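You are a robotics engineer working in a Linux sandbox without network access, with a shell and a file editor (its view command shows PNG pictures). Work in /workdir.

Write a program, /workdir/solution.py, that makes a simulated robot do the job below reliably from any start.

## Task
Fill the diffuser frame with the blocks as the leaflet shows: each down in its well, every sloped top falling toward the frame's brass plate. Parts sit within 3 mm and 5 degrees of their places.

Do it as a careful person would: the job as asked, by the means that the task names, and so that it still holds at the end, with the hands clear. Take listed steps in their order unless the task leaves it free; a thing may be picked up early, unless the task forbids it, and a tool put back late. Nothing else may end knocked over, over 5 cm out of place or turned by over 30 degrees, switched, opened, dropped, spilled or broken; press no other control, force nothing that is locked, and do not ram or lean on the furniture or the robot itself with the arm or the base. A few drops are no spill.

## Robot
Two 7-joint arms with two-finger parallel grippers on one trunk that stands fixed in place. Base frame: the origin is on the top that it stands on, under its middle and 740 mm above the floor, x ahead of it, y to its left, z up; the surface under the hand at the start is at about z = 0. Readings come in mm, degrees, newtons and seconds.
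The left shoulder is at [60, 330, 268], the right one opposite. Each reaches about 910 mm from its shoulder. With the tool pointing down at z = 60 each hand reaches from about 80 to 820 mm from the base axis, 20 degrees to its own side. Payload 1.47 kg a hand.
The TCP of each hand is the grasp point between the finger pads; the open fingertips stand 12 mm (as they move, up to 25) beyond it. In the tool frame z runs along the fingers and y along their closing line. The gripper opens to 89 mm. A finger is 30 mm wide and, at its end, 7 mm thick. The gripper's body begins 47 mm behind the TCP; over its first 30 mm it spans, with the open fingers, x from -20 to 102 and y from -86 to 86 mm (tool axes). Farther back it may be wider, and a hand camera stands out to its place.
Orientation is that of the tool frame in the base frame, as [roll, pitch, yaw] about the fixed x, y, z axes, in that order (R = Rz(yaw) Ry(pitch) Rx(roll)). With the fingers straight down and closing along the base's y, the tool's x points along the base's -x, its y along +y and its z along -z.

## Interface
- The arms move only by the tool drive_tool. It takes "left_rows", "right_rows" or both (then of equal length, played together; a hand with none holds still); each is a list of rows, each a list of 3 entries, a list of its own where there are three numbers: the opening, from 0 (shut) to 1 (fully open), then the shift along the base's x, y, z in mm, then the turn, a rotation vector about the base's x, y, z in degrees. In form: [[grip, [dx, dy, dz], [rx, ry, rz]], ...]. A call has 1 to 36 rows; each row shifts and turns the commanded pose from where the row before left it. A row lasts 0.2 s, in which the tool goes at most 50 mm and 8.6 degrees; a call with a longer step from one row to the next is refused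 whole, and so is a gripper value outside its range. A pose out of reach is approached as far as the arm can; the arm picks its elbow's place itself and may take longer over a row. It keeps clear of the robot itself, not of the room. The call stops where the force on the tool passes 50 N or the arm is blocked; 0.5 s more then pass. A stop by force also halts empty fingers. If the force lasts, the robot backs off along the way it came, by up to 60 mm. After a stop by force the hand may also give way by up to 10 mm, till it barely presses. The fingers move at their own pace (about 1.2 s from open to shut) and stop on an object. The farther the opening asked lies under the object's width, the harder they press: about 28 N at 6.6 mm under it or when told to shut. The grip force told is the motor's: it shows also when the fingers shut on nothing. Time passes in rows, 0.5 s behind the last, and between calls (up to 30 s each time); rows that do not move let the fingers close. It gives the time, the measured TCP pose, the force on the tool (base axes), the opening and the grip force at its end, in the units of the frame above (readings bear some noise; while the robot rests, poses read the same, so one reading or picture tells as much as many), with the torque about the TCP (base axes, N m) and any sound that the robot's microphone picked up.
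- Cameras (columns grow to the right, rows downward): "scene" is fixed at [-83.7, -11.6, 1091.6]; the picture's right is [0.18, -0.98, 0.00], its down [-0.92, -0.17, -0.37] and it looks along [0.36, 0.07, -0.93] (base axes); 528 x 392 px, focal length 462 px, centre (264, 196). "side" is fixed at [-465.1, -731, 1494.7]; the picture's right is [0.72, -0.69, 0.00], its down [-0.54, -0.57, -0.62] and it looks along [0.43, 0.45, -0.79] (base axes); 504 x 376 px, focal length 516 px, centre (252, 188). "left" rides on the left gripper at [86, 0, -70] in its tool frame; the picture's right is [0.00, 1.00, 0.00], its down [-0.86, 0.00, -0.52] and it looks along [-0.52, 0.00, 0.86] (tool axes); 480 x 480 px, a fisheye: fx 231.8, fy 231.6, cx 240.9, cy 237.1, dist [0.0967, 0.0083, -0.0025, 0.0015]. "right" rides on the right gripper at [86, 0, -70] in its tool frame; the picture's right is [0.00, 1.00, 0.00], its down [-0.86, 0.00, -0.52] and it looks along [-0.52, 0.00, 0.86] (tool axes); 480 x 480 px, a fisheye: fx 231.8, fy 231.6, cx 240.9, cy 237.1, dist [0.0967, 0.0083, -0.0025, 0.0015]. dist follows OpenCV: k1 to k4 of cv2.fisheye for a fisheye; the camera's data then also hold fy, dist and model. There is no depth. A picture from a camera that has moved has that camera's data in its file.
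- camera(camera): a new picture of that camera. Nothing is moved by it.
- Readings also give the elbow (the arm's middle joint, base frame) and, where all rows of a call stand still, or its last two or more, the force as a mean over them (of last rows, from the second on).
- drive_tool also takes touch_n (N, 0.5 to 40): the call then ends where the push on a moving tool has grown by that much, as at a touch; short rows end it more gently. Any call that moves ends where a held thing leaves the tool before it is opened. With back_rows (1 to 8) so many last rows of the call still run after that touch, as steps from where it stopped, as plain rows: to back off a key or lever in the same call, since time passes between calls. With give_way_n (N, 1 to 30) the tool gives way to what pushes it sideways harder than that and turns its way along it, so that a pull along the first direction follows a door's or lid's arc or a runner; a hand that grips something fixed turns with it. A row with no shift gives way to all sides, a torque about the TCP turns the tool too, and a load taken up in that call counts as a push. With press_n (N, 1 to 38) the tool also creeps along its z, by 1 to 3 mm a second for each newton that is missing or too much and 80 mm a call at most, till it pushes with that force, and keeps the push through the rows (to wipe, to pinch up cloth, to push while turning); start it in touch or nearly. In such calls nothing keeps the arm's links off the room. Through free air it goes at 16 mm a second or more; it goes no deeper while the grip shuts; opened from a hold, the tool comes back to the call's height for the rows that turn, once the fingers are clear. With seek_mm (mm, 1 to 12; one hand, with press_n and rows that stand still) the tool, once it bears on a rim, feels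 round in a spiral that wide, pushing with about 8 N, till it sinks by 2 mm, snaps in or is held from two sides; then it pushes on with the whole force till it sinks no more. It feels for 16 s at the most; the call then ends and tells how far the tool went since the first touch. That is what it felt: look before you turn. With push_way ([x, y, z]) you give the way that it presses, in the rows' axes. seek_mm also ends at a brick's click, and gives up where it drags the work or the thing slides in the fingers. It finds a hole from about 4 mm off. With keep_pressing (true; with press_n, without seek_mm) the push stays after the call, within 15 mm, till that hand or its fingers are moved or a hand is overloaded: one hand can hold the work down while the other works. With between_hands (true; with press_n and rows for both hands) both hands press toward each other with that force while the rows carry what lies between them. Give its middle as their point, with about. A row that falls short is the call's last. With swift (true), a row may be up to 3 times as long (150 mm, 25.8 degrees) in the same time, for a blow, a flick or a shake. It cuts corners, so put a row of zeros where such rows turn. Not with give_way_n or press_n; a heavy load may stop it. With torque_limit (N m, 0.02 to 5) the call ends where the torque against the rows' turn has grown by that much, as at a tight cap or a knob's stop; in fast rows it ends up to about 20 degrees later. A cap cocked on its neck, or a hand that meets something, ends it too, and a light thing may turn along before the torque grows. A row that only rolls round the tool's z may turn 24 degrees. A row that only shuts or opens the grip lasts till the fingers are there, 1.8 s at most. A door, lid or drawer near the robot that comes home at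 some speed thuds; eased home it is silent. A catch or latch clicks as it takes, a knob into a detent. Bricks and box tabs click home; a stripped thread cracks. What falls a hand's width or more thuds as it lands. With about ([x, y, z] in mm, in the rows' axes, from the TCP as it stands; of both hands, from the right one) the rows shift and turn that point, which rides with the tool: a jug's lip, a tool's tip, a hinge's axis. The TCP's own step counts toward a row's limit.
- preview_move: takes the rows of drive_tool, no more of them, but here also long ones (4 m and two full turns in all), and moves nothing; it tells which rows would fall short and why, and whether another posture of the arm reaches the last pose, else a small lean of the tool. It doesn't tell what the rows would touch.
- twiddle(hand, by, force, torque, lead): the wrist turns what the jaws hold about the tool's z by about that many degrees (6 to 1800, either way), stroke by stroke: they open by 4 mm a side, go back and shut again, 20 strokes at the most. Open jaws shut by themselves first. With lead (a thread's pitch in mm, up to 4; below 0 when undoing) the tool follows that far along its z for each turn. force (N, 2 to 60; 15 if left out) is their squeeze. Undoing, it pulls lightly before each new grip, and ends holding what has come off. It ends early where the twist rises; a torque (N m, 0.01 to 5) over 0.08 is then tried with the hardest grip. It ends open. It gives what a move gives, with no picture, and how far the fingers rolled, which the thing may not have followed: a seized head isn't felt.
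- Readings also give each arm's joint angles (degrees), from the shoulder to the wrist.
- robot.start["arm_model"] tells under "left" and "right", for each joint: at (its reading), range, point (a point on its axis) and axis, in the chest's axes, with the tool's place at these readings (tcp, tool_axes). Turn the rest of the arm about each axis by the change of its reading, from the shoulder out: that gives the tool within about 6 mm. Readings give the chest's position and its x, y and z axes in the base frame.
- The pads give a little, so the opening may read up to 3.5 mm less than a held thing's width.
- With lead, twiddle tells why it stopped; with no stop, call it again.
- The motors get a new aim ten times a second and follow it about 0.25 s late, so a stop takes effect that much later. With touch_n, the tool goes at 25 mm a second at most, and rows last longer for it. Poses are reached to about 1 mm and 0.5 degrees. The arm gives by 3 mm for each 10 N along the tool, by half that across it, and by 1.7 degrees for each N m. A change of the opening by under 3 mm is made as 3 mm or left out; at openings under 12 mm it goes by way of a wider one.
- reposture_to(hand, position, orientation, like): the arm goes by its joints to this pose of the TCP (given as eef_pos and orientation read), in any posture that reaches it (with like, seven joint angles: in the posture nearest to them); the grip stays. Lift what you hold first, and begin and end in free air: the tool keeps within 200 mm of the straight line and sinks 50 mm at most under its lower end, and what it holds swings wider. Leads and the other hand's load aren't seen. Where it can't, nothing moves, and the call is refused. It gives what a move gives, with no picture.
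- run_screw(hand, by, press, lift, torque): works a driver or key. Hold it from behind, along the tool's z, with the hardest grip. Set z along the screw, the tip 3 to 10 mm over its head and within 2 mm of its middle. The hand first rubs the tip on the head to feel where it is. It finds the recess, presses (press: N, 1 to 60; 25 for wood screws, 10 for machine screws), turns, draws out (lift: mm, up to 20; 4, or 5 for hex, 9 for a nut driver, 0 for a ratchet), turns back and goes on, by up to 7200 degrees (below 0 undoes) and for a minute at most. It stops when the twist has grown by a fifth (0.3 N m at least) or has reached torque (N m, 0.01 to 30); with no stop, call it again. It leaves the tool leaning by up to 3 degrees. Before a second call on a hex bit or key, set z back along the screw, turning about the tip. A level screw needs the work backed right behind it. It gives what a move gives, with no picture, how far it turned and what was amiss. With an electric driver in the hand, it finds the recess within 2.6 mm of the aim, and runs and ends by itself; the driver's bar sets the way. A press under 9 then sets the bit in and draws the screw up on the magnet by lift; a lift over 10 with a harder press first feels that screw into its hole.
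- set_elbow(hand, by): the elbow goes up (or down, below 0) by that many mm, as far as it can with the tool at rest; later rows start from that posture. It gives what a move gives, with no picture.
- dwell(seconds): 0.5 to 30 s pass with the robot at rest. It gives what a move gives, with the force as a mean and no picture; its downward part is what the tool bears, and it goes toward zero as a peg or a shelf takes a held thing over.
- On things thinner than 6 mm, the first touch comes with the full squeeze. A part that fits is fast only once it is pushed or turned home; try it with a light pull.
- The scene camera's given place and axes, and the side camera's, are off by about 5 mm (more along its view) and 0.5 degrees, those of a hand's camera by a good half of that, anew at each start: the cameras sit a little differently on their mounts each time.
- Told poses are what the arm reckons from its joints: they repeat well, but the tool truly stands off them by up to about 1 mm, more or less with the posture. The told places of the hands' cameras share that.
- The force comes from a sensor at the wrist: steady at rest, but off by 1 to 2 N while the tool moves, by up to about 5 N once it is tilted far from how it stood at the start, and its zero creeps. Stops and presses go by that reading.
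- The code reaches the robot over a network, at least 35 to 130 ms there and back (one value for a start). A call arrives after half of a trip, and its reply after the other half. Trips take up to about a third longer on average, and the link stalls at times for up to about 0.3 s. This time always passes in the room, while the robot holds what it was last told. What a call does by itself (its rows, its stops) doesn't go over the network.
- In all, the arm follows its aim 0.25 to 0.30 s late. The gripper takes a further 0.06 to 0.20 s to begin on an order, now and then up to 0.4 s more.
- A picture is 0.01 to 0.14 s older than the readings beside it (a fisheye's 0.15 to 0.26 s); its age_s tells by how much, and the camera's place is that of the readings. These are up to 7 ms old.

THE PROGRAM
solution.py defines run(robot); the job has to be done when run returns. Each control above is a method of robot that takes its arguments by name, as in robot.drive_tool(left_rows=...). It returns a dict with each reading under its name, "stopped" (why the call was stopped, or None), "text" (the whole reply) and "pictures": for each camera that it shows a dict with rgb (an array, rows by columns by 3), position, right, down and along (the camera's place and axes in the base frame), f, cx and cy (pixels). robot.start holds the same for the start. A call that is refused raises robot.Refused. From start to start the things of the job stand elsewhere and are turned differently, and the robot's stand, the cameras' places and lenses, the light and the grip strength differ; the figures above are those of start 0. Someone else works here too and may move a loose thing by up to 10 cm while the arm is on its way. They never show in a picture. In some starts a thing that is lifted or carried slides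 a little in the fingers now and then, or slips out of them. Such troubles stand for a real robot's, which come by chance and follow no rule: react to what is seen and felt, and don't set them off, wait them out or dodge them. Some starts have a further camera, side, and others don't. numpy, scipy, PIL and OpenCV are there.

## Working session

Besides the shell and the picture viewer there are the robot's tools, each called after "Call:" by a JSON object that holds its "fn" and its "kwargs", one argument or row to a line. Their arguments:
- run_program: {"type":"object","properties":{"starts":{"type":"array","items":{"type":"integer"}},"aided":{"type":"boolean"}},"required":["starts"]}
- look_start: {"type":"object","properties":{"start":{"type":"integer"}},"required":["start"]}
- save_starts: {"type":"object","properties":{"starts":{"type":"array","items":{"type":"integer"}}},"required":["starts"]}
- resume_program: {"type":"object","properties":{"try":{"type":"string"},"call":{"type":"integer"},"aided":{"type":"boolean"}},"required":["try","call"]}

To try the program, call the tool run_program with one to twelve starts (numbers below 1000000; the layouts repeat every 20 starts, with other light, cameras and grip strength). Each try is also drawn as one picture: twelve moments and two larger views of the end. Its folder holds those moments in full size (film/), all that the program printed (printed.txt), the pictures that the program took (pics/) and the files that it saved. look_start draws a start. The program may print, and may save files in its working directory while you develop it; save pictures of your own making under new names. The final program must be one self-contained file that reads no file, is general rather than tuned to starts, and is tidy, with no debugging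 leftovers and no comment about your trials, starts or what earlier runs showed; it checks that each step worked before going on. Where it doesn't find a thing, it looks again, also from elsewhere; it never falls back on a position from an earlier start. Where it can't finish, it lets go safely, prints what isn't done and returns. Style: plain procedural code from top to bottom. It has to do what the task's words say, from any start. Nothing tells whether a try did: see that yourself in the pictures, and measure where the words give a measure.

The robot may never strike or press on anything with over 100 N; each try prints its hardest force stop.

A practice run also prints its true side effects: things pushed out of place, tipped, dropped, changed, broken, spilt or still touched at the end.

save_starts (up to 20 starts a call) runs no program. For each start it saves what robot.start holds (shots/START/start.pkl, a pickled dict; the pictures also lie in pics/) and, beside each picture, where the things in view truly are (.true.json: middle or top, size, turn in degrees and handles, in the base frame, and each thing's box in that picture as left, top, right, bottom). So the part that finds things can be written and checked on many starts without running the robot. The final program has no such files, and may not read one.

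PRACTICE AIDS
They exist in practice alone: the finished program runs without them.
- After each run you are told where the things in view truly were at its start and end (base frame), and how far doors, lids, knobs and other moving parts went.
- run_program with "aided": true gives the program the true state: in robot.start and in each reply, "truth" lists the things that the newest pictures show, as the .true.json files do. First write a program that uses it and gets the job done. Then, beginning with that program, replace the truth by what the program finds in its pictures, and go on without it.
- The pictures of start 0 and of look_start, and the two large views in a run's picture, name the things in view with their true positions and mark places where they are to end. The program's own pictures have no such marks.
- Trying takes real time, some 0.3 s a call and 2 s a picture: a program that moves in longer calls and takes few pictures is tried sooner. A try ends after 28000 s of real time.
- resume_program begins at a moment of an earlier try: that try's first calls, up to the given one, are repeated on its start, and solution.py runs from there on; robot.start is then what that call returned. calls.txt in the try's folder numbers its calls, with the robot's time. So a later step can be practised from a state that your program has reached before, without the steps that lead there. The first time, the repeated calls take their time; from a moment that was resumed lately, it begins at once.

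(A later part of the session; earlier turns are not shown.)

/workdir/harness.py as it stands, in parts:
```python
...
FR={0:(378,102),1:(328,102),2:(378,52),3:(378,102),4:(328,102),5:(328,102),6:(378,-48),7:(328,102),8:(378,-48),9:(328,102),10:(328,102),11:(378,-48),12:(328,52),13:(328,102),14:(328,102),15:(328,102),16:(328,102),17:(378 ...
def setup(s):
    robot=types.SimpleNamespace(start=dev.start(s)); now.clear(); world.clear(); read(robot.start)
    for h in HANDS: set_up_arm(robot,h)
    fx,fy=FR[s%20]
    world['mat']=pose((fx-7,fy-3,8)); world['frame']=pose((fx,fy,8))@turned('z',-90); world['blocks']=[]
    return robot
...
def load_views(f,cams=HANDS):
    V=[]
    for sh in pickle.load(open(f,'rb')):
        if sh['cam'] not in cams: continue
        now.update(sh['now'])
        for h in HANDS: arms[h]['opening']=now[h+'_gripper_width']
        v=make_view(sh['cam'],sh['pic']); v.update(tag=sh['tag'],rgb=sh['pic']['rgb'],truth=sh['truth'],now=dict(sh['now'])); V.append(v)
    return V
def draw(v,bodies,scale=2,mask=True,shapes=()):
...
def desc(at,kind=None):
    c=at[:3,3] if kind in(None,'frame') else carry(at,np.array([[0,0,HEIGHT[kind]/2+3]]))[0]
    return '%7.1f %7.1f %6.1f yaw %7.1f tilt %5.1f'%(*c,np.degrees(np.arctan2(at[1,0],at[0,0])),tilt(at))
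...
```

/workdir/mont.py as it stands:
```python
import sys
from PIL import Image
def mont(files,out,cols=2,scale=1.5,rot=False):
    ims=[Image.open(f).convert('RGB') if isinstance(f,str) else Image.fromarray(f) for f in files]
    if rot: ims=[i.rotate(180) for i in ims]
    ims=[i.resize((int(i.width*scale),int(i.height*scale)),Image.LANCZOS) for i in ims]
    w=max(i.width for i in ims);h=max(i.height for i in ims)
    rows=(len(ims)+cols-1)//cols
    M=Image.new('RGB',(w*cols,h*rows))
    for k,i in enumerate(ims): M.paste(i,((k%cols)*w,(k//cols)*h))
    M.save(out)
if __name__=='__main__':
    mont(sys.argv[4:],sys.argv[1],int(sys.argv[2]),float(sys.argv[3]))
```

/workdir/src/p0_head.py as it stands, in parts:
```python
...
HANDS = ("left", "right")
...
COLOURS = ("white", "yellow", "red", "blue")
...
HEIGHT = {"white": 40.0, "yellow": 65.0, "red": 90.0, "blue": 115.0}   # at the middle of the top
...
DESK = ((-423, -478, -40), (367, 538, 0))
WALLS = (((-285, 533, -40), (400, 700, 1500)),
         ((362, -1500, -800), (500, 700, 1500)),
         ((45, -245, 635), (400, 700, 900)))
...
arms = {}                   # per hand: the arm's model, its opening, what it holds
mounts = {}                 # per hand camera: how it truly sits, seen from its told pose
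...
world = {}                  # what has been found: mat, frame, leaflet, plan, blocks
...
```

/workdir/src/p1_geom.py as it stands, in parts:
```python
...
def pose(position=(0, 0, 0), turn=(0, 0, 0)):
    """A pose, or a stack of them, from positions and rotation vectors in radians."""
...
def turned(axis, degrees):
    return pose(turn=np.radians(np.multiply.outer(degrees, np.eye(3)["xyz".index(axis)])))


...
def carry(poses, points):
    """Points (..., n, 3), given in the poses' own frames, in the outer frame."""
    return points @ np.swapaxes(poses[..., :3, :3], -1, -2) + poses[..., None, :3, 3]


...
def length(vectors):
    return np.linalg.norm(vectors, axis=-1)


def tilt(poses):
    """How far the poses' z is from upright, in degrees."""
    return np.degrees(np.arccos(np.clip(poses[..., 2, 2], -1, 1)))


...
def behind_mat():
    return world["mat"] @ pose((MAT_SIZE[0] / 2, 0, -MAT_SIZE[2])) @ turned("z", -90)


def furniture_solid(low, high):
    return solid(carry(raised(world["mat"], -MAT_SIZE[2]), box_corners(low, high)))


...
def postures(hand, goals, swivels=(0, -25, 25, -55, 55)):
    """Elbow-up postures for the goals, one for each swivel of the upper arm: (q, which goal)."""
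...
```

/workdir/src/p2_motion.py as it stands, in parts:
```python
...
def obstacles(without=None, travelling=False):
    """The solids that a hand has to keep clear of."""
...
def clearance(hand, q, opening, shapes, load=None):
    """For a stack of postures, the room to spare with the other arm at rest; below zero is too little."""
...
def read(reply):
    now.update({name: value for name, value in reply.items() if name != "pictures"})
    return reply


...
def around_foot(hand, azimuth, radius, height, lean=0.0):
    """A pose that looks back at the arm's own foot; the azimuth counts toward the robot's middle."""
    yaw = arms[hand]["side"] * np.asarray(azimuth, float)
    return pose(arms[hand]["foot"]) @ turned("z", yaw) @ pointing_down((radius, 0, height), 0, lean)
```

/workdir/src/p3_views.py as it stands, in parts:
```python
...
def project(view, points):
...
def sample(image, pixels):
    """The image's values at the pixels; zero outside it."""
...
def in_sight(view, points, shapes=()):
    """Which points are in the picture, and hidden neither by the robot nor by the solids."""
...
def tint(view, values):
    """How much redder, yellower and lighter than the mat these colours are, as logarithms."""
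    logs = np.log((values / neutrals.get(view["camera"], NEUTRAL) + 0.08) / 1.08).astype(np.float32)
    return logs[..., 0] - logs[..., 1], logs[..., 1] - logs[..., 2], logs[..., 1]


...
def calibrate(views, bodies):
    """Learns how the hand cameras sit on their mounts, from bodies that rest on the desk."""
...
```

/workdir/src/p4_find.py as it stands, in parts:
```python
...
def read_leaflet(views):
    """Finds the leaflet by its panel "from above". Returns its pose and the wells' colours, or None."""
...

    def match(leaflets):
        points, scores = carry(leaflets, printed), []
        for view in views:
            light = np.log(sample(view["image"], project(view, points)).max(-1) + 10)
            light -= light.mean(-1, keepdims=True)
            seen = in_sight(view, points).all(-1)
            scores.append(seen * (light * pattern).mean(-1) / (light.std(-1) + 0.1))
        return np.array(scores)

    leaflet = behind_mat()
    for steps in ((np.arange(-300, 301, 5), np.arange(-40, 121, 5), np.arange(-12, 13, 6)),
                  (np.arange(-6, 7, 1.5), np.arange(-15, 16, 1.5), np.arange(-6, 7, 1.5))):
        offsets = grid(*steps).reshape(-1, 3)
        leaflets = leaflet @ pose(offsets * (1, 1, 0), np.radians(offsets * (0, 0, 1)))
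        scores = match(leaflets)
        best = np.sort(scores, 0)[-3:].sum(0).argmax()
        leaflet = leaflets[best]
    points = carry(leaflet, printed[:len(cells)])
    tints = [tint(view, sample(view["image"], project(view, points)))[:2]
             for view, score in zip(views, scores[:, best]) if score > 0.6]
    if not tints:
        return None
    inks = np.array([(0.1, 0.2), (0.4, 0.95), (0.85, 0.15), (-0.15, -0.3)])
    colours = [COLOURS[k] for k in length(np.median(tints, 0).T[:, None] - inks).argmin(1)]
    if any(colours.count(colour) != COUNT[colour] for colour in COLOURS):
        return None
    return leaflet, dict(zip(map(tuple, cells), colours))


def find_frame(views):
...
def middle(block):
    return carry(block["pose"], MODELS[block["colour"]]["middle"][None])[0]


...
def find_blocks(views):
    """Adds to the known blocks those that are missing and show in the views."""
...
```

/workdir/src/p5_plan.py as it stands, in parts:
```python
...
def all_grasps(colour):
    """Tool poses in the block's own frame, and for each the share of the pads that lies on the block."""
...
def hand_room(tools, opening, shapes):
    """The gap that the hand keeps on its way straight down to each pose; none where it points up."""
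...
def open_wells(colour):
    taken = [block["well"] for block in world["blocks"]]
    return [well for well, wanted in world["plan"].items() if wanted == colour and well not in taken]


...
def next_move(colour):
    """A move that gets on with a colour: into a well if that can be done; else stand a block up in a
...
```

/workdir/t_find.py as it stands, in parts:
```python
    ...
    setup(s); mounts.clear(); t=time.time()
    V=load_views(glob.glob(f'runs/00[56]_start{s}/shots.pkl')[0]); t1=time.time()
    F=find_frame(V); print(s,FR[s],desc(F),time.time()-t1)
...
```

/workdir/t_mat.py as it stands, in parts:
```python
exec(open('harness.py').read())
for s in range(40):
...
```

View /tmp/m.png

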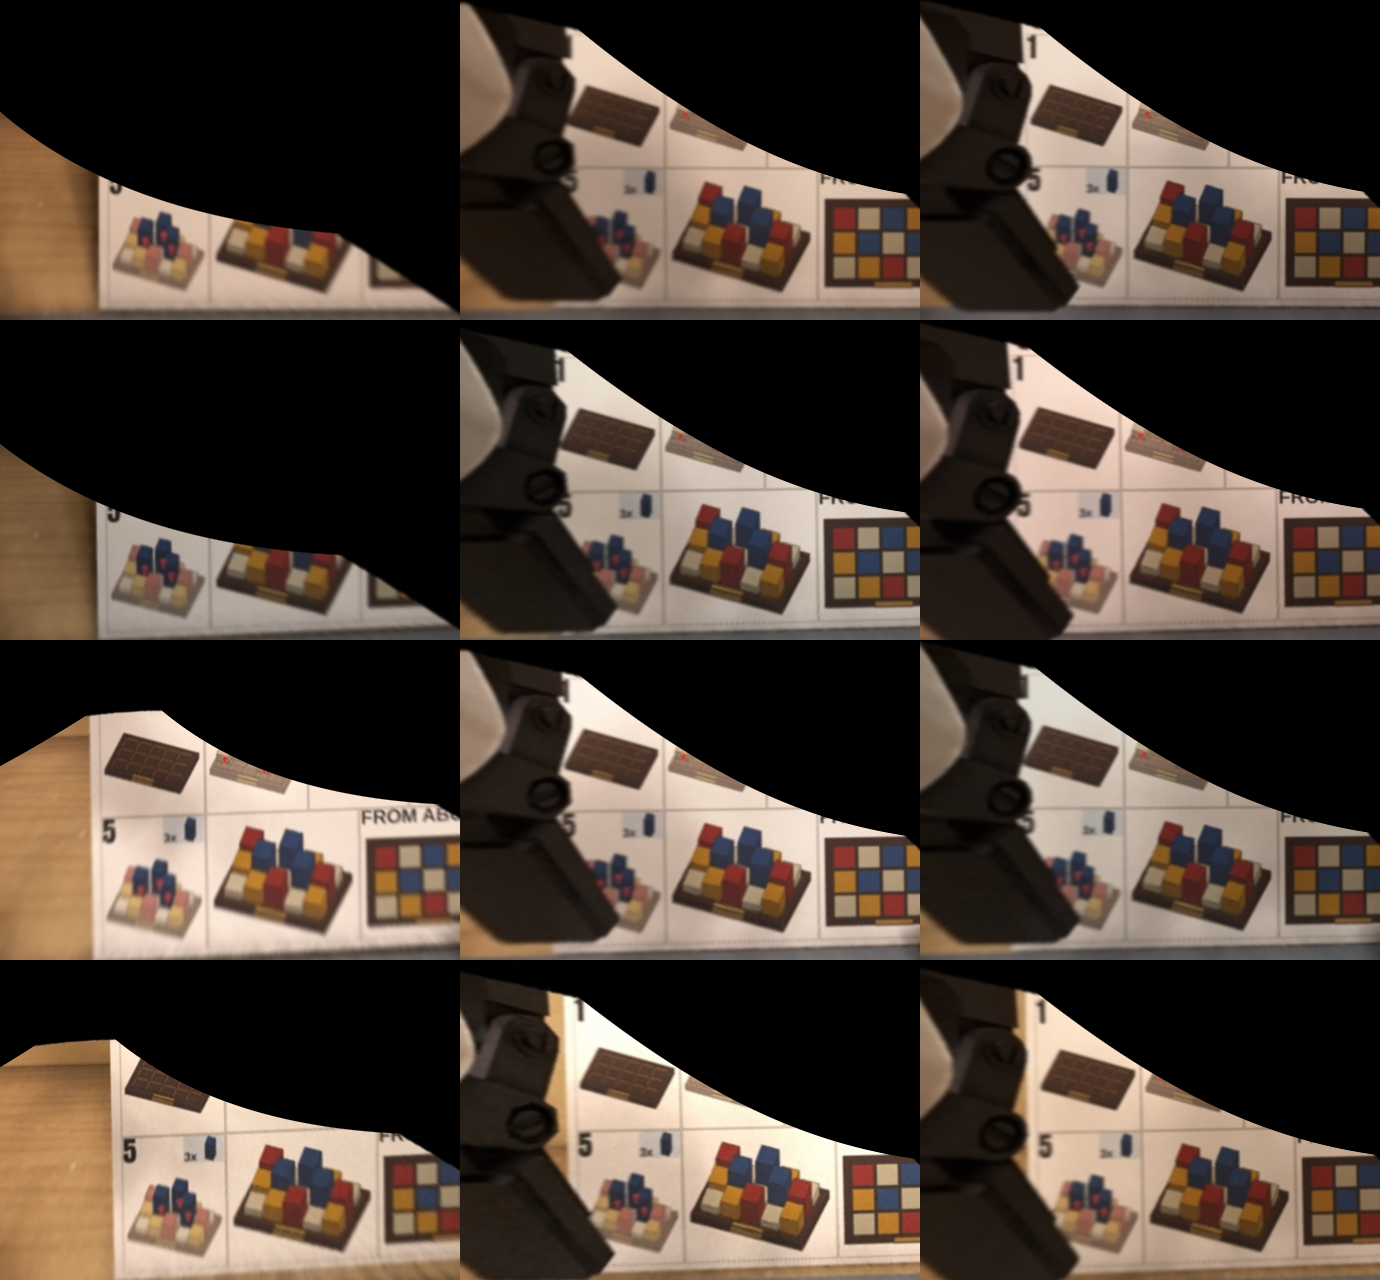

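```bash
cd /workdir; python - <<'EOF'
p='src/p4_find.py'; s=open(p).read()
old=s[s.index("    def match(leaflets):"):s.index("    leaflet = behind_mat()")]
s=s.replace(old,'''    def match(leaflets):
        points, scores = carry(leaflets, printed), []
        for view in views:
            seen = in_sight(view, points)
            light = np.log(sample(view["image"], project(view, points)).max(-1) + 10)
            light = seen * (light - (seen * light).sum(-1, keepdims=True) / (seen.sum(-1, keepdims=True) + 1e-9))
            scores.append((seen.mean(-1) > 0.75) * (light * pattern).mean(-1) / (light.std(-1) + 0.1))
        return np.array(scores)

''')
old=s[s.index("    tints = [tint(view"):s.index("    if any(colours.count")]
s=s.replace(old,'''    inks = np.array([(0.1, 0.2), (0.4, 0.95), (0.85, 0.15), (-0.15, -0.3)])
    votes = np.zeros((len(cells), len(inks)))
    for view in itertools.compress(views, scores[:, best] > 0.55):
        tints = np.transpose(tint(view, sample(view["image"], project(view, points)))[:2])
        votes += in_sight(view, points)[:, None] * np.maximum(0.35 - length(tints[:, None] - inks), 0)
    colours = [COLOURS[vote.argmax()] if vote.any() else None for vote in votes]
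''')
s=s.replace("best = np.sort(scores, 0)[-3:].sum(0).argmax()","best = (np.maximum(scores, 0) ** 4).sum(0).argmax()")
open(p,'w').write(s)
EOF
cat > t_leaf.py <<'EOF'
exec(open('harness.py').read())
exec(open('src/p4_find.py').read().replace("    inks =","    print('    ',scores[:,best].round(2).tolist())\n    inks ="))
for s in (5,6,8,9,12,15,17):
    setup(s); mounts.clear(); V=load_views(glob.glob(f'runs/00[56]_start{s}/shots.pkl')[0])
    fr={'colour':'frame','pose':world['frame']}; calibrate(V,[fr]); t=time.time()
    r=read_leaflet(V); print(s,r and desc(pose(-np.r_[FR[s],0])@r[0]),r and ' / '.join(''.join(r[1][c,w][0] for c in range(-2,3)) for w in (1,0,-1)),round(time.time()-t,1))
EOF
python t_leaf.py
cat > t_plan.py <<'EOF'
exec(open('harness.py').read())
PLAN={(float(c-2),float(1-r)):{'r':'red','w':'white','b':'blue','y':'yellow'}[k] for r,row in enumerate(['rwbyw','ybwbr','wyrwy']) for c,k in enumerate(row)}
def sim(s,blocks):
    world.update(plan=PLAN,failed=[],blocks=blocks,leaflet=behind_mat()@pose((-30,5,0)))
    for h in HANDS:
        q,w=postures(h,around_foot(h,[-15,0,10],230,340)); sp=clearance(h,q,89,obstacles(travelling=True)); arms[h]['rest']=q[np.argmin(np.where(sp>3,3*w+np.abs(q[:,2]),99))]
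    for colour in COLOURS:
        for n in range(12):
            if not open_wells(colour): break
            t=time.time(); m=next_move(colour)
            if not m: print('  STUCK',colour,[desc(b['pose'],colour) for b in blocks if b['colour']==colour and not b['well']]); break
            b=m['block']; G=np.linalg.inv(m['load']['grip']); P=b['pose']@G; X=turned('x',180)
            tip=(G@pose((0,0,24)))[2,3]
            if not m['well'] or tilt(P@X)>20 or m['cost']>-1.5 or VERB: print('  %-6s %-5s'%(b['colour'],m['hand']),desc(b['pose'],b['colour']),'lean %3.0f>%3.0f'%(tilt(P@X),tilt(m['target']@G@X)),'across' if abs(G[0,1])>.5 else 'along ','depth %4.1f open %d cost %.1f'%(HEIGHT[b['colour']]-tip,m['opening'],m['cost']),m['well'] or desc(m['target']),'%.1fs'%(time.time()-t))
            b['pose']=m['target']; b['well']=m['well']
VERB=False
if __name__=='__main__':
  for s in map(int,sys.argv[1:]):
    f=f'/tmp/blocks{s}.pkl'
    setup(s); mounts.clear(); V=load_views(glob.glob(f'runs/00[56]_start{s}/shots.pkl')[0])
    import os
    if not os.path.exists(f):
        fr={'colour':'frame','pose':world['frame']}; calibrate(V,[fr]); world['frame']=fr['pose']; find_blocks(V); pickle.dump(world['blocks'],open(f,'wb'))
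    print(s); VERB=s==5; sim(s,pickle.load(open(f,'rb')))
EOF
python t_plan.py 5
```

```text
     [0.0, 0.66, 0.0, 0.63, 0.0, 0.76, -0.0, 0.0, 0.65, 0.0, 0.71, 0.62, 0.62, 0.0, 0.72]
5   156.5    32.0    0.0 yaw   -90.0 tilt   0.0 rwbyw / ybwbr / wyrwy 3.9
     [0.0, 0.0, 0.0, 0.0, 0.0, 0.0, 0.0, 0.0, 0.75, 0.0, 0.0, 0.63, 0.0, 0.0, 0.74]
6   146.5     0.5    0.0 yaw   -90.0 tilt   0.0 rwbyw / ybwbr / wyrwy 3.4
     [0.0, 0.0, 0.0, 0.0, 0.0, 0.0, 0.0, 0.0, 0.75, 0.0, 0.0, 0.64, 0.0, 0.0, 0.74]
8   143.5    -1.5    0.0 yaw   -88.5 tilt   0.0 rwbyw / ybwbr / wyrwy 3.5
     [0.0, 0.56, 0.0, 0.0, 0.0, 0.0, 0.0, 0.0, 0.73, 0.0, 0.0, 0.59, 0.0, 0.0, 0.57]
9   146.5    -1.0    0.0 yaw   -90.0 tilt   0.0 rwbyw / ybwbr / wyrwy 3.5
     [0.0, 0.0, 0.0, 0.0, 0.0, 0.0, 0.0, 0.0, 0.73, 0.0, 0.0, 0.0, 0.0, 0.0, 0.74]
12   156.5    -8.0    0.0 yaw   -90.0 tilt   0.0 rwbyw / ybwbr / wyrwy 3.5
     [0.0, 0.0, 0.0, 0.0, 0.0, 0.0, 0.0, 0.0, 0.76, 0.0, 0.0, 0.0, 0.0, 0.0, 0.65]
15   152.5   -41.5    0.0 yaw   -91.5 tilt   0.0 rwbyw / ybwbr / wyrwy 3.6
     [0.0, 0.0, 0.0, 0.0, 0.0, 0.0, 0.0, 0.0, 0.0, 0.0, 0.0, 0.59, 0.0, 0.0, 0.73]
17   145.0    -3.0    0.0 yaw   -88.5 tilt   0.0 rwbyw / ybwbr / wyrwy 3.9
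5
  white  right   317.6   -92.6   31.0 yaw   179.4 tilt   0.0 lean   0>  0 across depth 25.1 open 60 cost -4.6 (2.0, 1.0) 1.0s
  white  left    317.6   298.4   31.0 yaw  -174.1 tilt   0.0 lean   0>  0 across depth 25.1 open 60 cost -4.6 (-2.0, -1.0) 1.1s
  white  right   222.7   -92.5   31.0 yaw   -94.3 tilt   0.0 lean   0>  0 across depth 25.1 open 60 cost -4.5 (1.0, -1.0) 1.5s
  white  left    222.7   298.7   31.0 yaw  -174.7 tilt   0.0 lean   8>  8 along  depth 19.1 open 60 cost -2.4 (-1.0, 1.0) 3.5s
  white  left    222.6   384.1   31.0 yaw   -93.0 tilt   0.0 lean   8>  8 across depth 20.0 open 60 cost -3.1 (0.0, 0.0) 0.7s
  yellow right   413.2   -92.8   43.5 yaw     1.2 tilt   0.0 lean   0>  0 along  depth 29.1 open 60 cost -4.4 (1.0, 1.0) 2.8s
  yellow left    317.6   383.6   43.5 yaw    89.4 tilt   0.0 lean   0>  0 across depth 46.1 open 60 cost -4.6 (-2.0, 0.0) 1.9s
  yellow right   318.0  -264.1   43.5 yaw   -90.1 tilt   0.0 lean   0>  0 along  depth 46.1 open 60 cost -4.4 (2.0, -1.0) 1.9s
  yellow left    123.7   438.6   20.0 yaw   -63.7 tilt  90.0 lean  30> 30 across depth 26.9 open 60 cost -4.1   140.5   146.0   20.0 yaw   -90.0 tilt  90.0 1.2s
  yellow left    105.0   146.0   20.0 yaw   -90.0 tilt  90.0 lean  30> 60 across depth 35.6 open 60 cost -3.6   123.0   116.0    0.0 yaw   -90.0 tilt   0.0 1.5s
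  yellow left    123.0   116.0   35.5 yaw   -90.0 tilt   0.0 lean   0>  0 along  depth 46.1 open 60 cost -4.7 (-1.0, -1.0) 2.0s
  red    right   317.8  -178.5   56.0 yaw     5.2 tilt   0.0 lean   0>  0 across depth 56.1 open 60 cost -4.6 (2.0, 0.0) 4.2s
  red    right   413.2  -178.5   56.0 yaw  -177.5 tilt   0.0 lean   0>  0 along  depth 51.1 open 60 cost -4.3 (0.0, -1.0) 3.8s
  STUCK red ['  153.2   585.9   20.0 yaw   -60.4 tilt  90.0']
  blue   left    412.8   382.7   68.5 yaw    -6.5 tilt   0.0 lean   0>  0 along  depth 46.1 open 60 cost -4.5 (-1.0, 0.0) 2.9s
  blue   right    75.1  -203.6   60.5 yaw  -114.6 tilt   0.0 lean   8>  8 along  depth 30.0 open 60 cost -3.5 (1.0, 0.0) 2.8s
  blue   right    82.6  -154.7   20.0 yaw    64.1 tilt  90.0 lean  30> 60 along  depth 60.6 open 60 cost -3.6   333.0  -154.0    8.0 yaw   -90.0 tilt   0.0 3.2s
  blue   right   333.0  -154.0   68.5 yaw   -90.0 tilt   0.0 lean   0>  0 along  depth 46.1 open 60 cost -4.4 (0.0, 1.0) 3.6s
```

```bash
cd /workdir; cat > t_dbg.py <<'EOF'
exec(open('t_plan.py').read().split("VERB=False")[0])
s=5; setup(s); V=load_views('runs/006_start5/shots.pkl'); blocks=pickle.load(open('/tmp/blocks5.pkl','rb'))
world.update(plan=PLAN,failed=[],blocks=blocks,leaflet=behind_mat()@pose((-30,5,0)))
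b=[b for b in blocks if middle(b)[1]>560][0]; print(b['pose'].round(2).tolist())
G,share=all_grasps('red'); P=b['pose']@G
for name,sh in (('all',obstacles(without=b)),('nowall',obstacles(without=b)[1:])):
    r=hand_room(P,50,sh); print(name,len(G),(r>2).sum(),r.max())
v=V[0]; im=draw(v,[('red',b['pose'])],3,False)
W=furniture_solid(*WALLS[0])['corners']
for z in (0,100,200):
  for p in project(v,np.c_[np.linspace(W[0,0],500,80),np.full(80,W[0,1]),np.full(80,z)]): cv2.circle(im,tuple(int(x*3) for x in p),2,(0,255,255),-1)
D=furniture_solid(*DESK)['corners']
for p in project(v,np.c_[np.linspace(D[0,0],500,80),np.full(80,D[7,1]),np.full(80,0)]): cv2.circle(im,tuple(int(x*3) for x in p),2,(255,0,255),-1)
mont([im[:1100,:900]],'/tmp/m.png',1,1)
EOF
python t_dbg.py
```

```text
[[0.0, 0.9, -0.45, 174.61], [-0.0, 0.45, 0.9, 542.91], [1.0, -0.0, 0.0, 19.98], [0.0, 0.0, 0.0, 1.0]]
all 1452 25 14.243775178220808
nowall 1452 196 14.246880928956013
```

View /tmp/m.png

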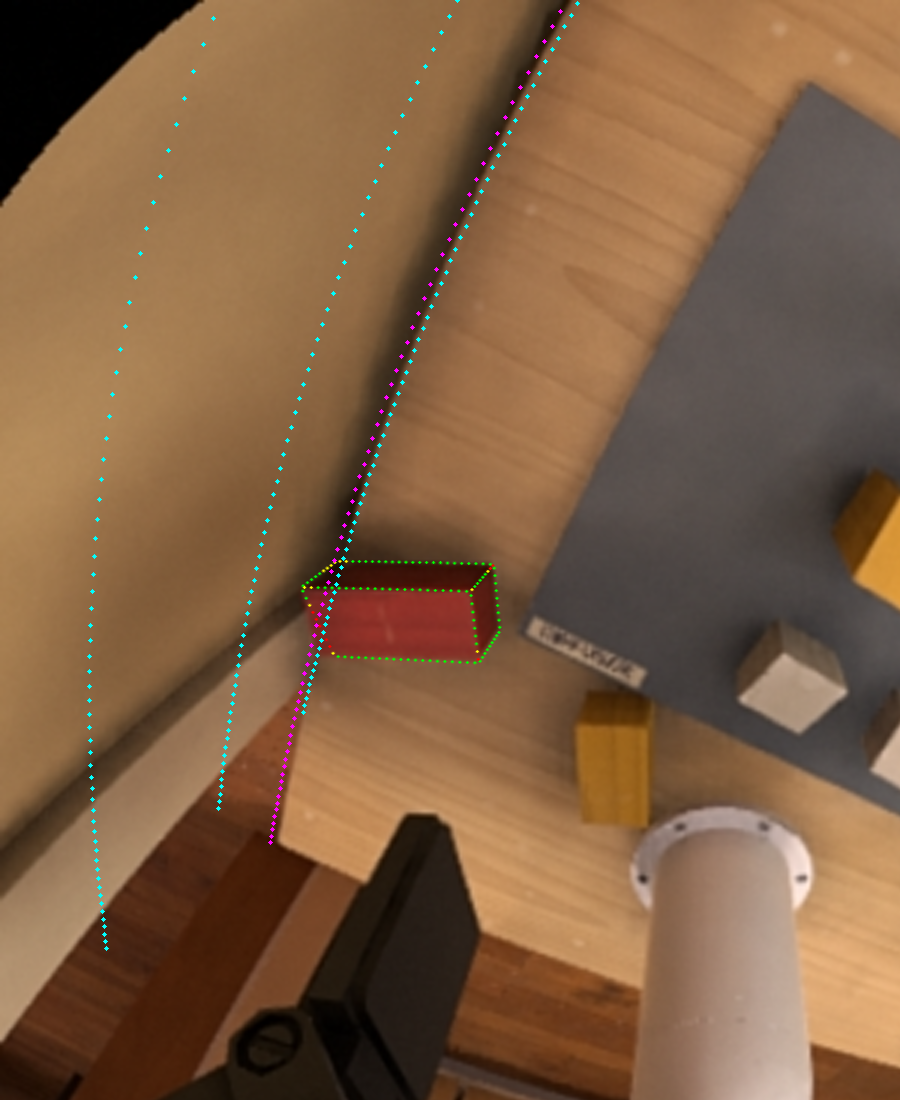

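```bash
cd /workdir; ls; wc -l src/*; cat src/p0_head.py src/p1_geom.py
```

```text
carve.py
colplot.py
colstats.py
dev.py
exp1.py
harness.py
kin0.py
lib0.py
mont.py
ov.py
pics
room.py
runs
shots
show_starts.py
solution.py
src
start0
survey_exp.py
t_cal.py
t_dbg.py
t_find.py
t_geom.py
t_geom2.py
t_geom3.py
t_leaf.py
t_mat.py
t_plan.py
t_self.py
t_zoom.py
   54 src/p0_head.py
  305 src/p1_geom.py
  154 src/p2_motion.py
  271 src/p3_views.py
  266 src/p4_find.py
  178 src/p5_plan.py
 1228 total
"""Fills the diffuser frame with its blocks as the leaflet shows.

Lengths are in mm, poses are 4x4 matrices in the base frame, joint angles are in radians.
A block's own frame stands in the middle of its foot, with +y toward the high side of its top.
The diffuser frame's own frame lies in the middle of its underside, with the brass plate at -y.
So a block sits right when it is turned like the frame.
"""
import itertools

import cv2
import numpy as np
from scipy import ndimage
from scipy.sparse.csgraph import shortest_path
from scipy.spatial.transform import Rotation

HANDS = ("left", "right")

# The kit. The colours are in the order of the leaflet's steps.
COLOURS = ("white", "yellow", "red", "blue")
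COUNT = {"white": 5, "yellow": 4, "red": 3, "blue": 3}
HEIGHT = {"white": 40.0, "yellow": 65.0, "red": 90.0, "blue": 115.0}   # at the middle of the top
HALF = 20.0                 # half a block's width
SLOPE = 0.287               # of a block's top
ROWS, COLUMNS, PITCH = 3, 5, 45.2
FRAME_SIZE = np.array([254.0, 163.6, 28.0])
WELL_FLOOR = 12.0           # above the frame's underside
MAT_SIZE = np.array([310.0, 840.0, 8.0])

# The leaflet leans on a stand. Its own frame lies in the middle of its lower edge, with +y away
# from the reader. Its panel "from above" shows the wells' colours, with the plate at the bottom.
LEAFLET_SIZE, LEAFLET_LEAN = np.array([420.0, 193.0, 265.0]), 60.0
PANEL_MIDDLE, PANEL_PITCH = np.array([126.0, 69.3]), 24.6

# The furniture, as boxes (low corner, high corner) about the middle of the mat.
DESK = ((-423, -478, -40), (367, 538, 0))
WALLS = (((-285, 533, -40), (400, 700, 1500)),
         ((362, -1500, -800), (500, 700, 1500)),
         ((45, -245, 635), (400, 700, 900)))

TRAVEL_Z = 150.0            # hands and their loads travel above this height, clear of any block
FULL_OPENING = 89.0
NEUTRAL = np.array([93.0, 88.0, 85.0])      # how a camera shows the mat, till that is measured

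now = {}                    # the newest readings
arms = {}                   # per hand: the arm's model, its opening, what it holds
mounts = {}                 # per hand camera: how it truly sits, seen from its told pose
neutrals = {}               # per camera: how it shows the grey mat
world = {}                  # what has been found: mat, frame, leaflet, plan, blocks


class Trouble(Exception):
    """A step did not work."""


# ---------------------------------------------------------------- poses

def pose(position=(0, 0, 0), turn=(0, 0, 0)):
    """A pose, or a stack of them, from positions and rotation vectors in radians."""
    position, turn = np.broadcast_arrays(np.asarray(position, float), np.asarray(turn, float))
    result = np.tile(np.eye(4), position.shape[:-1] + (1, 1))
    matrices = Rotation.from_rotvec(turn.reshape(-1, 3).copy()).as_matrix()
    result[..., :3, :3] = matrices.reshape(position.shape[:-1] + (3, 3))
    result[..., :3, 3] = position
    return result


def turned(axis, degrees):
    return pose(turn=np.radians(np.multiply.outer(degrees, np.eye(3)["xyz".index(axis)])))


def raised(poses, by):
    return pose(np.multiply.outer(by, [0, 0, 1.0])) @ poses


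def carry(poses, points):
    """Points (..., n, 3), given in the poses' own frames, in the outer frame."""
    return points @ np.swapaxes(poses[..., :3, :3], -1, -2) + poses[..., None, :3, 3]


def turn_between(start, end):
    """The rotation vector, in base axes, that turns one pose like the other."""
    matrices = end[..., :3, :3] @ np.swapaxes(start[..., :3, :3], -1, -2)
    return Rotation.from_matrix(matrices.reshape(-1, 3, 3)).as_rotvec().reshape(matrices.shape[:-1])


def between(start, end, part):
    result = pose(turn=part * turn_between(start, end)) @ start
    result[..., :3, 3] = (1 - part) * start[..., :3, 3] + part * end[..., :3, 3]
    return result


def length(vectors):
    return np.linalg.norm(vectors, axis=-1)


def tilt(poses):
    """How far the poses' z is from upright, in degrees."""
    return np.degrees(np.arccos(np.clip(poses[..., 2, 2], -1, 1)))


def pointing_down(position, yaw, lean=0.0):
    """A tool pose; its camera stands out toward the yaw, and a lean tips the fingers that way."""
    return pose(position) @ turned("z", yaw) @ turned("y", -np.asarray(lean)) @ turned("x", 180)


# ---------------------------------------------------------------- shapes

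# A solid is convex, with six faces. Corner k has bits (x, y, z) = (4, 2, 1); face 2a + s lies
# on side s of axis a.
CORNER_BITS = np.array(list(itertools.product((0, 1), repeat=3)))
FACE_CORNERS = np.array([np.flatnonzero(CORNER_BITS[:, axis] == side)
                         for axis in range(3) for side in (0, 1)])


def box_corners(low, high):
    return np.where(CORNER_BITS, high, low).astype(float)


def block_corners(colour):
    corners = box_corners((-HALF, -HALF, 0), (HALF, HALF, HEIGHT[colour]))
    corners[:, 2] += CORNER_BITS[:, 2] * SLOPE * corners[:, 1]
    return corners


def solid(corners):
    faces = corners[FACE_CORNERS]
    normals = np.cross(faces[:, 1] - faces[:, 0], faces[:, 2] - faces[:, 0])
    normals *= (np.sign(np.sum(normals * (faces[:, 0] - corners.mean(0)), 1)) / length(normals))[:, None]
    return {"corners": corners, "normals": normals, "offsets": np.sum(normals * faces[:, 0], 1)}


def block_solid(block):
    return solid(carry(block["pose"], block_corners(block["colour"])))


def frame_solid(frame):
    return solid(carry(frame, box_corners(FRAME_SIZE * (-0.5, -0.5, 0), FRAME_SIZE * (0.5, 0.5, 1))))


def mat_solid():
    return solid(carry(world["mat"], box_corners(MAT_SIZE * (-0.5, -0.5, -1), MAT_SIZE * (0.5, 0.5, 0))))


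def leaflet_solid():
    """Until the leaflet is found, the whole strip behind the mat counts as taken."""
    margin = np.array([8, 8, 5] if "leaflet" in world else [150, 25, 5])
    corners = box_corners(LEAFLET_SIZE * (-0.5, 0, 0) - margin, LEAFLET_SIZE * (0.5, 1, 1) + margin)
    corners[[1, 5], 1] += LEAFLET_SIZE[2] / np.tan(np.radians(LEAFLET_LEAN))
    return solid(carry(world.get("leaflet", behind_mat()), corners))


def behind_mat():
    return world["mat"] @ pose((MAT_SIZE[0] / 2, 0, -MAT_SIZE[2])) @ turned("z", -90)


def furniture_solid(low, high):
    return solid(carry(raised(world["mat"], -MAT_SIZE[2]), box_corners(low, high)))


def distance_to(shape, points):
    """Distance of points from a solid; below zero inside it."""
    beyond = points @ shape["normals"].T - shape["offsets"]
    return length(np.maximum(beyond, 0)) + np.minimum(beyond.max(-1), 0)


def beads(start, end, radius, spacing):
    """Spheres (x, y, z, radius) in a row."""
    count = int(np.ceil(length(np.subtract(end, start)) / spacing)) + 1
    return np.c_[np.linspace(start, end, count), np.full(count, float(radius))]


def block_spheres(colour):
    spheres = []
    for x, y in itertools.product((-15, 0, 15), repeat=2):
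        spheres.append(beads((x, y, 5), (x, y, HEIGHT[colour] + SLOPE * y - 5), 6, 16))
    return np.vstack(spheres)


def sphere_gaps(spheres, others):
    """For each set in a stack of spheres, its least distance from the other spheres."""
    a, b = spheres[..., :3], others[..., :3]
    squares = (np.sum(a * a, -1)[..., :, None] + np.sum(b * b, -1)[..., None, :]
               - 2 * a @ np.swapaxes(b, -1, -2))
    gaps = np.sqrt(np.maximum(squares, 0)) - spheres[..., :, None, 3] - others[..., None, :, 3]
    return gaps.min((-1, -2))


def solid_gaps(spheres, shapes, within=40.0):
    """For each set in a stack of spheres, its least distance from the solids, up to a bound."""
    gaps = np.full(spheres.shape[:-1], within)
    low = spheres[..., :3] - spheres[..., 3:] - within
    high = spheres[..., :3] + spheres[..., 3:] + within
    for shape in shapes:
        near = (low[..., 2] < shape["corners"][:, 2].max()) & (high[..., 2] > shape["corners"][:, 2].min())
        for axis in (0, 1):
            near &= low[..., axis] < shape["corners"][:, axis].max()
            near &= high[..., axis] > shape["corners"][:, axis].min()
        close = spheres[near]
        gaps[near] = np.minimum(gaps[near], distance_to(shape, close[:, :3]) - close[:, 3])
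    return gaps.min(-1)


def carry_spheres(poses, spheres):
    centres = carry(poses, spheres[:, :3])
    return np.concatenate([centres, np.broadcast_to(spheres[:, 3:], centres.shape[:-1] + (1,))], -1)


# ---------------------------------------------------------------- the robot's body

# The right arm's links with all joints at zero, about its foot: (link, from, to, radius).
# The left arm is its mirror image.
LINK_CAPSULES = (
    (0, (0, 0, 25), (0, 0, 155), 47), (0, (-70, 0, 38), (-70, 0, 38), 26),
    (1, (0, 0, 185), (0, 0, 268), 47), (1, (0, -8, 268), (0, 62, 268), 49),
    (2, (0, 70, 268), (0, 70, 385), 47), (2, (0, 40, 385), (0, 0, 385), 47),
    (2, (0, 0, 410), (0, 0, 480), 44),
    (3, (8, 5, 495), (35, 20, 545), 44), (3, (52, -50, 561), (52, 30, 561), 44),
    (4, (52, -58, 561), (-25, -50, 640), 43), (4, (-25, -25, 645), (-25, 0, 645), 44),
    (4, (-25, 0, 670), (-25, 0, 745), 44),
    (5, (-25, -20, 775), (-25, -58, 860), 33), (5, (-25, -50, 903), (-25, 20, 903), 40),
    (6, (-45, 22, 900), (-101, 10, 890), 40), (6, (-101, 0, 915), (-101, 0, 990), 42))
POST = np.vstack([beads((0, 0, 20), (0, 0, 50), 52, 30), beads((-85, 0, 88), (45, 0, 88), 32, 25),
                  beads((-12, 0, 110), (-180, 0, 800), 26, 30)])
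PALM = np.vstack([beads((0, -34, -68), (0, 34, -68), 22, 14), beads((0, -24, -92), (0, 24, -92), 30, 24),
                  beads((0, -12, -125), (0, 12, -125), 38, 24), [[-32, 0, -125, 22]],
                  [[88, 0, -74, 19], [70, 0, -92, 11], [55, 0, -106, 11]]])


def fingertip(opening):
    """How far the fingertips stand beyond the TCP: they swing out as they shut."""
    return np.sqrt(55.0 ** 2 - (opening / 2 - 9) ** 2) - 30.0


def finger_spheres(opening):
    tip, inner = fingertip(opening), opening / 2
    finger = [beads((x, inner + 3.5, tip - 3), (x, inner + 3.5, tip - 36), 4, 7) for x in (-12, -4, 4, 12)]
    for x in (-6, 6):
        finger.append([[x, inner + 7, tip - 15, 6], [x, inner + 9, tip - 25, 7],
                       [x, inner + 11, tip - 35, 8], [x, inner + 14, tip - 47, 11],
                       [x, inner + 26, tip - 62, 13], [x, inner / 2 + 42, tip / 2 - 70, 14]])
    finger = np.vstack(finger)
    return np.vstack([finger, finger * (1, -1, 1, 1)])


def set_up_arm(robot, hand):
    model = robot.start["arm_model"][hand]
    chest = np.array(robot.start["chest position"])
    axes = np.array(model["axis"])
    tool = pose(np.array(model["tcp"]) + chest, Rotation.from_matrix(np.transpose(model["tool_axes"])).as_rotvec())
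    arms[hand] = arm = {"points": np.array(model["point"]) + chest, "axes": axes / length(axes)[:, None],
                        "tool": tool, "limits": np.radians(model["range"]).T, "load": None,
                        "side": 1.0 if hand == "right" else -1.0, "opening": FULL_OPENING,
                        "rest": posture(hand)}
    _, tool, points, axes = forward(hand, -np.radians([model["at"]]))
    arm.update(tool=tool[0], points=points[0], axes=axes[0], foot=points[0, 0] * (1, 1, 0))
    links = [[] for _ in range(7)]
    for link, start, end, radius in LINK_CAPSULES:
        links[link].append(beads(start, end, radius, 30))
    around = np.radians(np.arange(0, 360, 20))
    links[0].append(np.c_[53 * np.cos(around), 53 * np.sin(around), 0 * around + 4, 0 * around + 12])
    arm["links"] = [np.vstack(link) * (1, arm["side"], 1, 1) + np.append(arm["foot"], 0) for link in links]


def forward(hand, q):
    """For a stack of postures: the links' displacements, the tool pose, the joints' points and axes."""
    arm = arms[hand]
    link = np.tile(np.eye(4), (len(q), 1, 1))
    links, points, axes = [link], [], []
    for point, axis, angle in zip(arm["points"], arm["axes"], q.T):
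        points.append(link[:, :3, :3] @ point + link[:, :3, 3])
        axes.append(link[:, :3, :3] @ axis)
        cross = np.cross(np.eye(3), axis)
        turn = np.sin(angle)[:, None, None] * cross + (1 - np.cos(angle))[:, None, None] * (cross @ cross)
        step = np.tile(np.eye(4), (len(q), 1, 1))
        step[:, :3, :3] += turn
        step[:, :3, 3] = -turn @ point
        link = link @ step
        links.append(link)
    return links, link @ arm["tool"], np.stack(points, 1), np.stack(axes, 1)


def solve(hand, goals, q, rounds, fixed=None):
    """Postures near q that put the tool at the goals, and whether they do so within the joints' ranges."""
    for _ in range(rounds):
        _, tool, points, axes = forward(hand, q)
        error = np.concatenate([(goals[:, :3, 3] - tool[:, :3, 3]) / 300, turn_between(tool, goals)], 1)
        jacobian = np.concatenate([np.cross(axes, tool[:, None, :3, 3] - points) / 300, axes], 2)
        if fixed is not None:
            jacobian[:, fixed] = 0
        square = np.swapaxes(jacobian, 1, 2) @ jacobian + 1e-3 * np.eye(6)
        step = (jacobian @ np.linalg.solve(square, error[..., None]))[..., 0]
        q = q + step / np.maximum(1, np.abs(step).max(1, keepdims=True) / 0.5)
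    if fixed is not None:
        q = (q + np.pi) % (2 * np.pi) - np.pi
        q[:, 3] %= 2 * np.pi
    low, high = arms[hand]["limits"]
    spare = np.radians([6, 6, 6, 2, 6, 6, 6])
    return q, (length(error) < 0.004) & np.all((q > low + spare) & (q < high - spare), 1)


def postures(hand, goals, swivels=(0, -25, 25, -55, 55)):
    """Elbow-up postures for the goals, one for each swivel of the upper arm: (q, which goal)."""
    which = np.repeat(np.arange(len(goals)), len(swivels))
    goals, swivel = goals[which], np.radians(np.tile(swivels, len(goals)))
    wrist = goals[:, :3, 3] - 220 * goals[:, :3, 2] - arms[hand]["foot"]
    q = np.tile(np.radians([0, -15, 0, 130, 0, 65, 0]), (len(goals), 1))
    q[:, 0] = arms[hand]["side"] * np.arctan2(wrist[:, 1], wrist[:, 0]) - swivel
    q[:, 2] = swivel
    _, tool, _, axes = forward(hand, q)
    q[:, 6] = np.sum(turn_between(tool, goals) * axes[:, 6], 1)
    q, good = solve(hand, goals, q, 16, fixed=2)
    good &= q[:, 5] > np.radians(12)
    return q[good], which[good]


def follow(hand, q, start, end):
    """The postures (steps, n, 7) along straight tool moves, and whether the arm can make them."""
    steps = 1 + int(max(length(end[:, :3, 3] - start[:, :3, 3]).max() / 20,
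                        length(turn_between(start, end)).max() / 0.12))
    path, good = [q], np.ones(len(q), bool)
    for part in np.arange(1, steps + 1) / steps:
        q, reached = solve(hand, between(start, end, part), q, 4)
        good &= reached & (np.abs(q - path[-1]).max(1) < 0.35)
        path.append(q)
    return np.array(path[1:]), good


def hand_spheres(opening, load=None):
    """The gripper, and the block that it holds, in the tool frame."""
    parts = [PALM + (0, 0, 0, 2), finger_spheres(opening)]
    if load:
        parts.append(carry_spheres(load["grip"], block_spheres(load["colour"])))
    return np.vstack(parts)


def body_spheres(hand, q, opening, load=None):
    """For a stack of postures, the spheres of links 0 to 6 and of the hand."""
    links, tool, _, _ = forward(hand, q)
    parts = [carry_spheres(link, spheres) for link, spheres in zip(links, arms[hand]["links"])]
    return parts + [carry_spheres(tool, hand_spheres(opening, load))]


def other(hand):
    return HANDS[1 - HANDS.index(hand)]


def posture(hand):
    return np.radians(now[hand + "_joint angles"])


def tool_pose(hand):
    turn = Rotation.from_euler("xyz", now[hand + "_orientation"], degrees=True)
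    return pose(now[hand + "_eef_pos"], turn.as_rotvec())


def arm_spheres(hand, q):
    return np.concatenate(body_spheres(hand, q[None], arms[hand]["opening"]), 1)[0]
```

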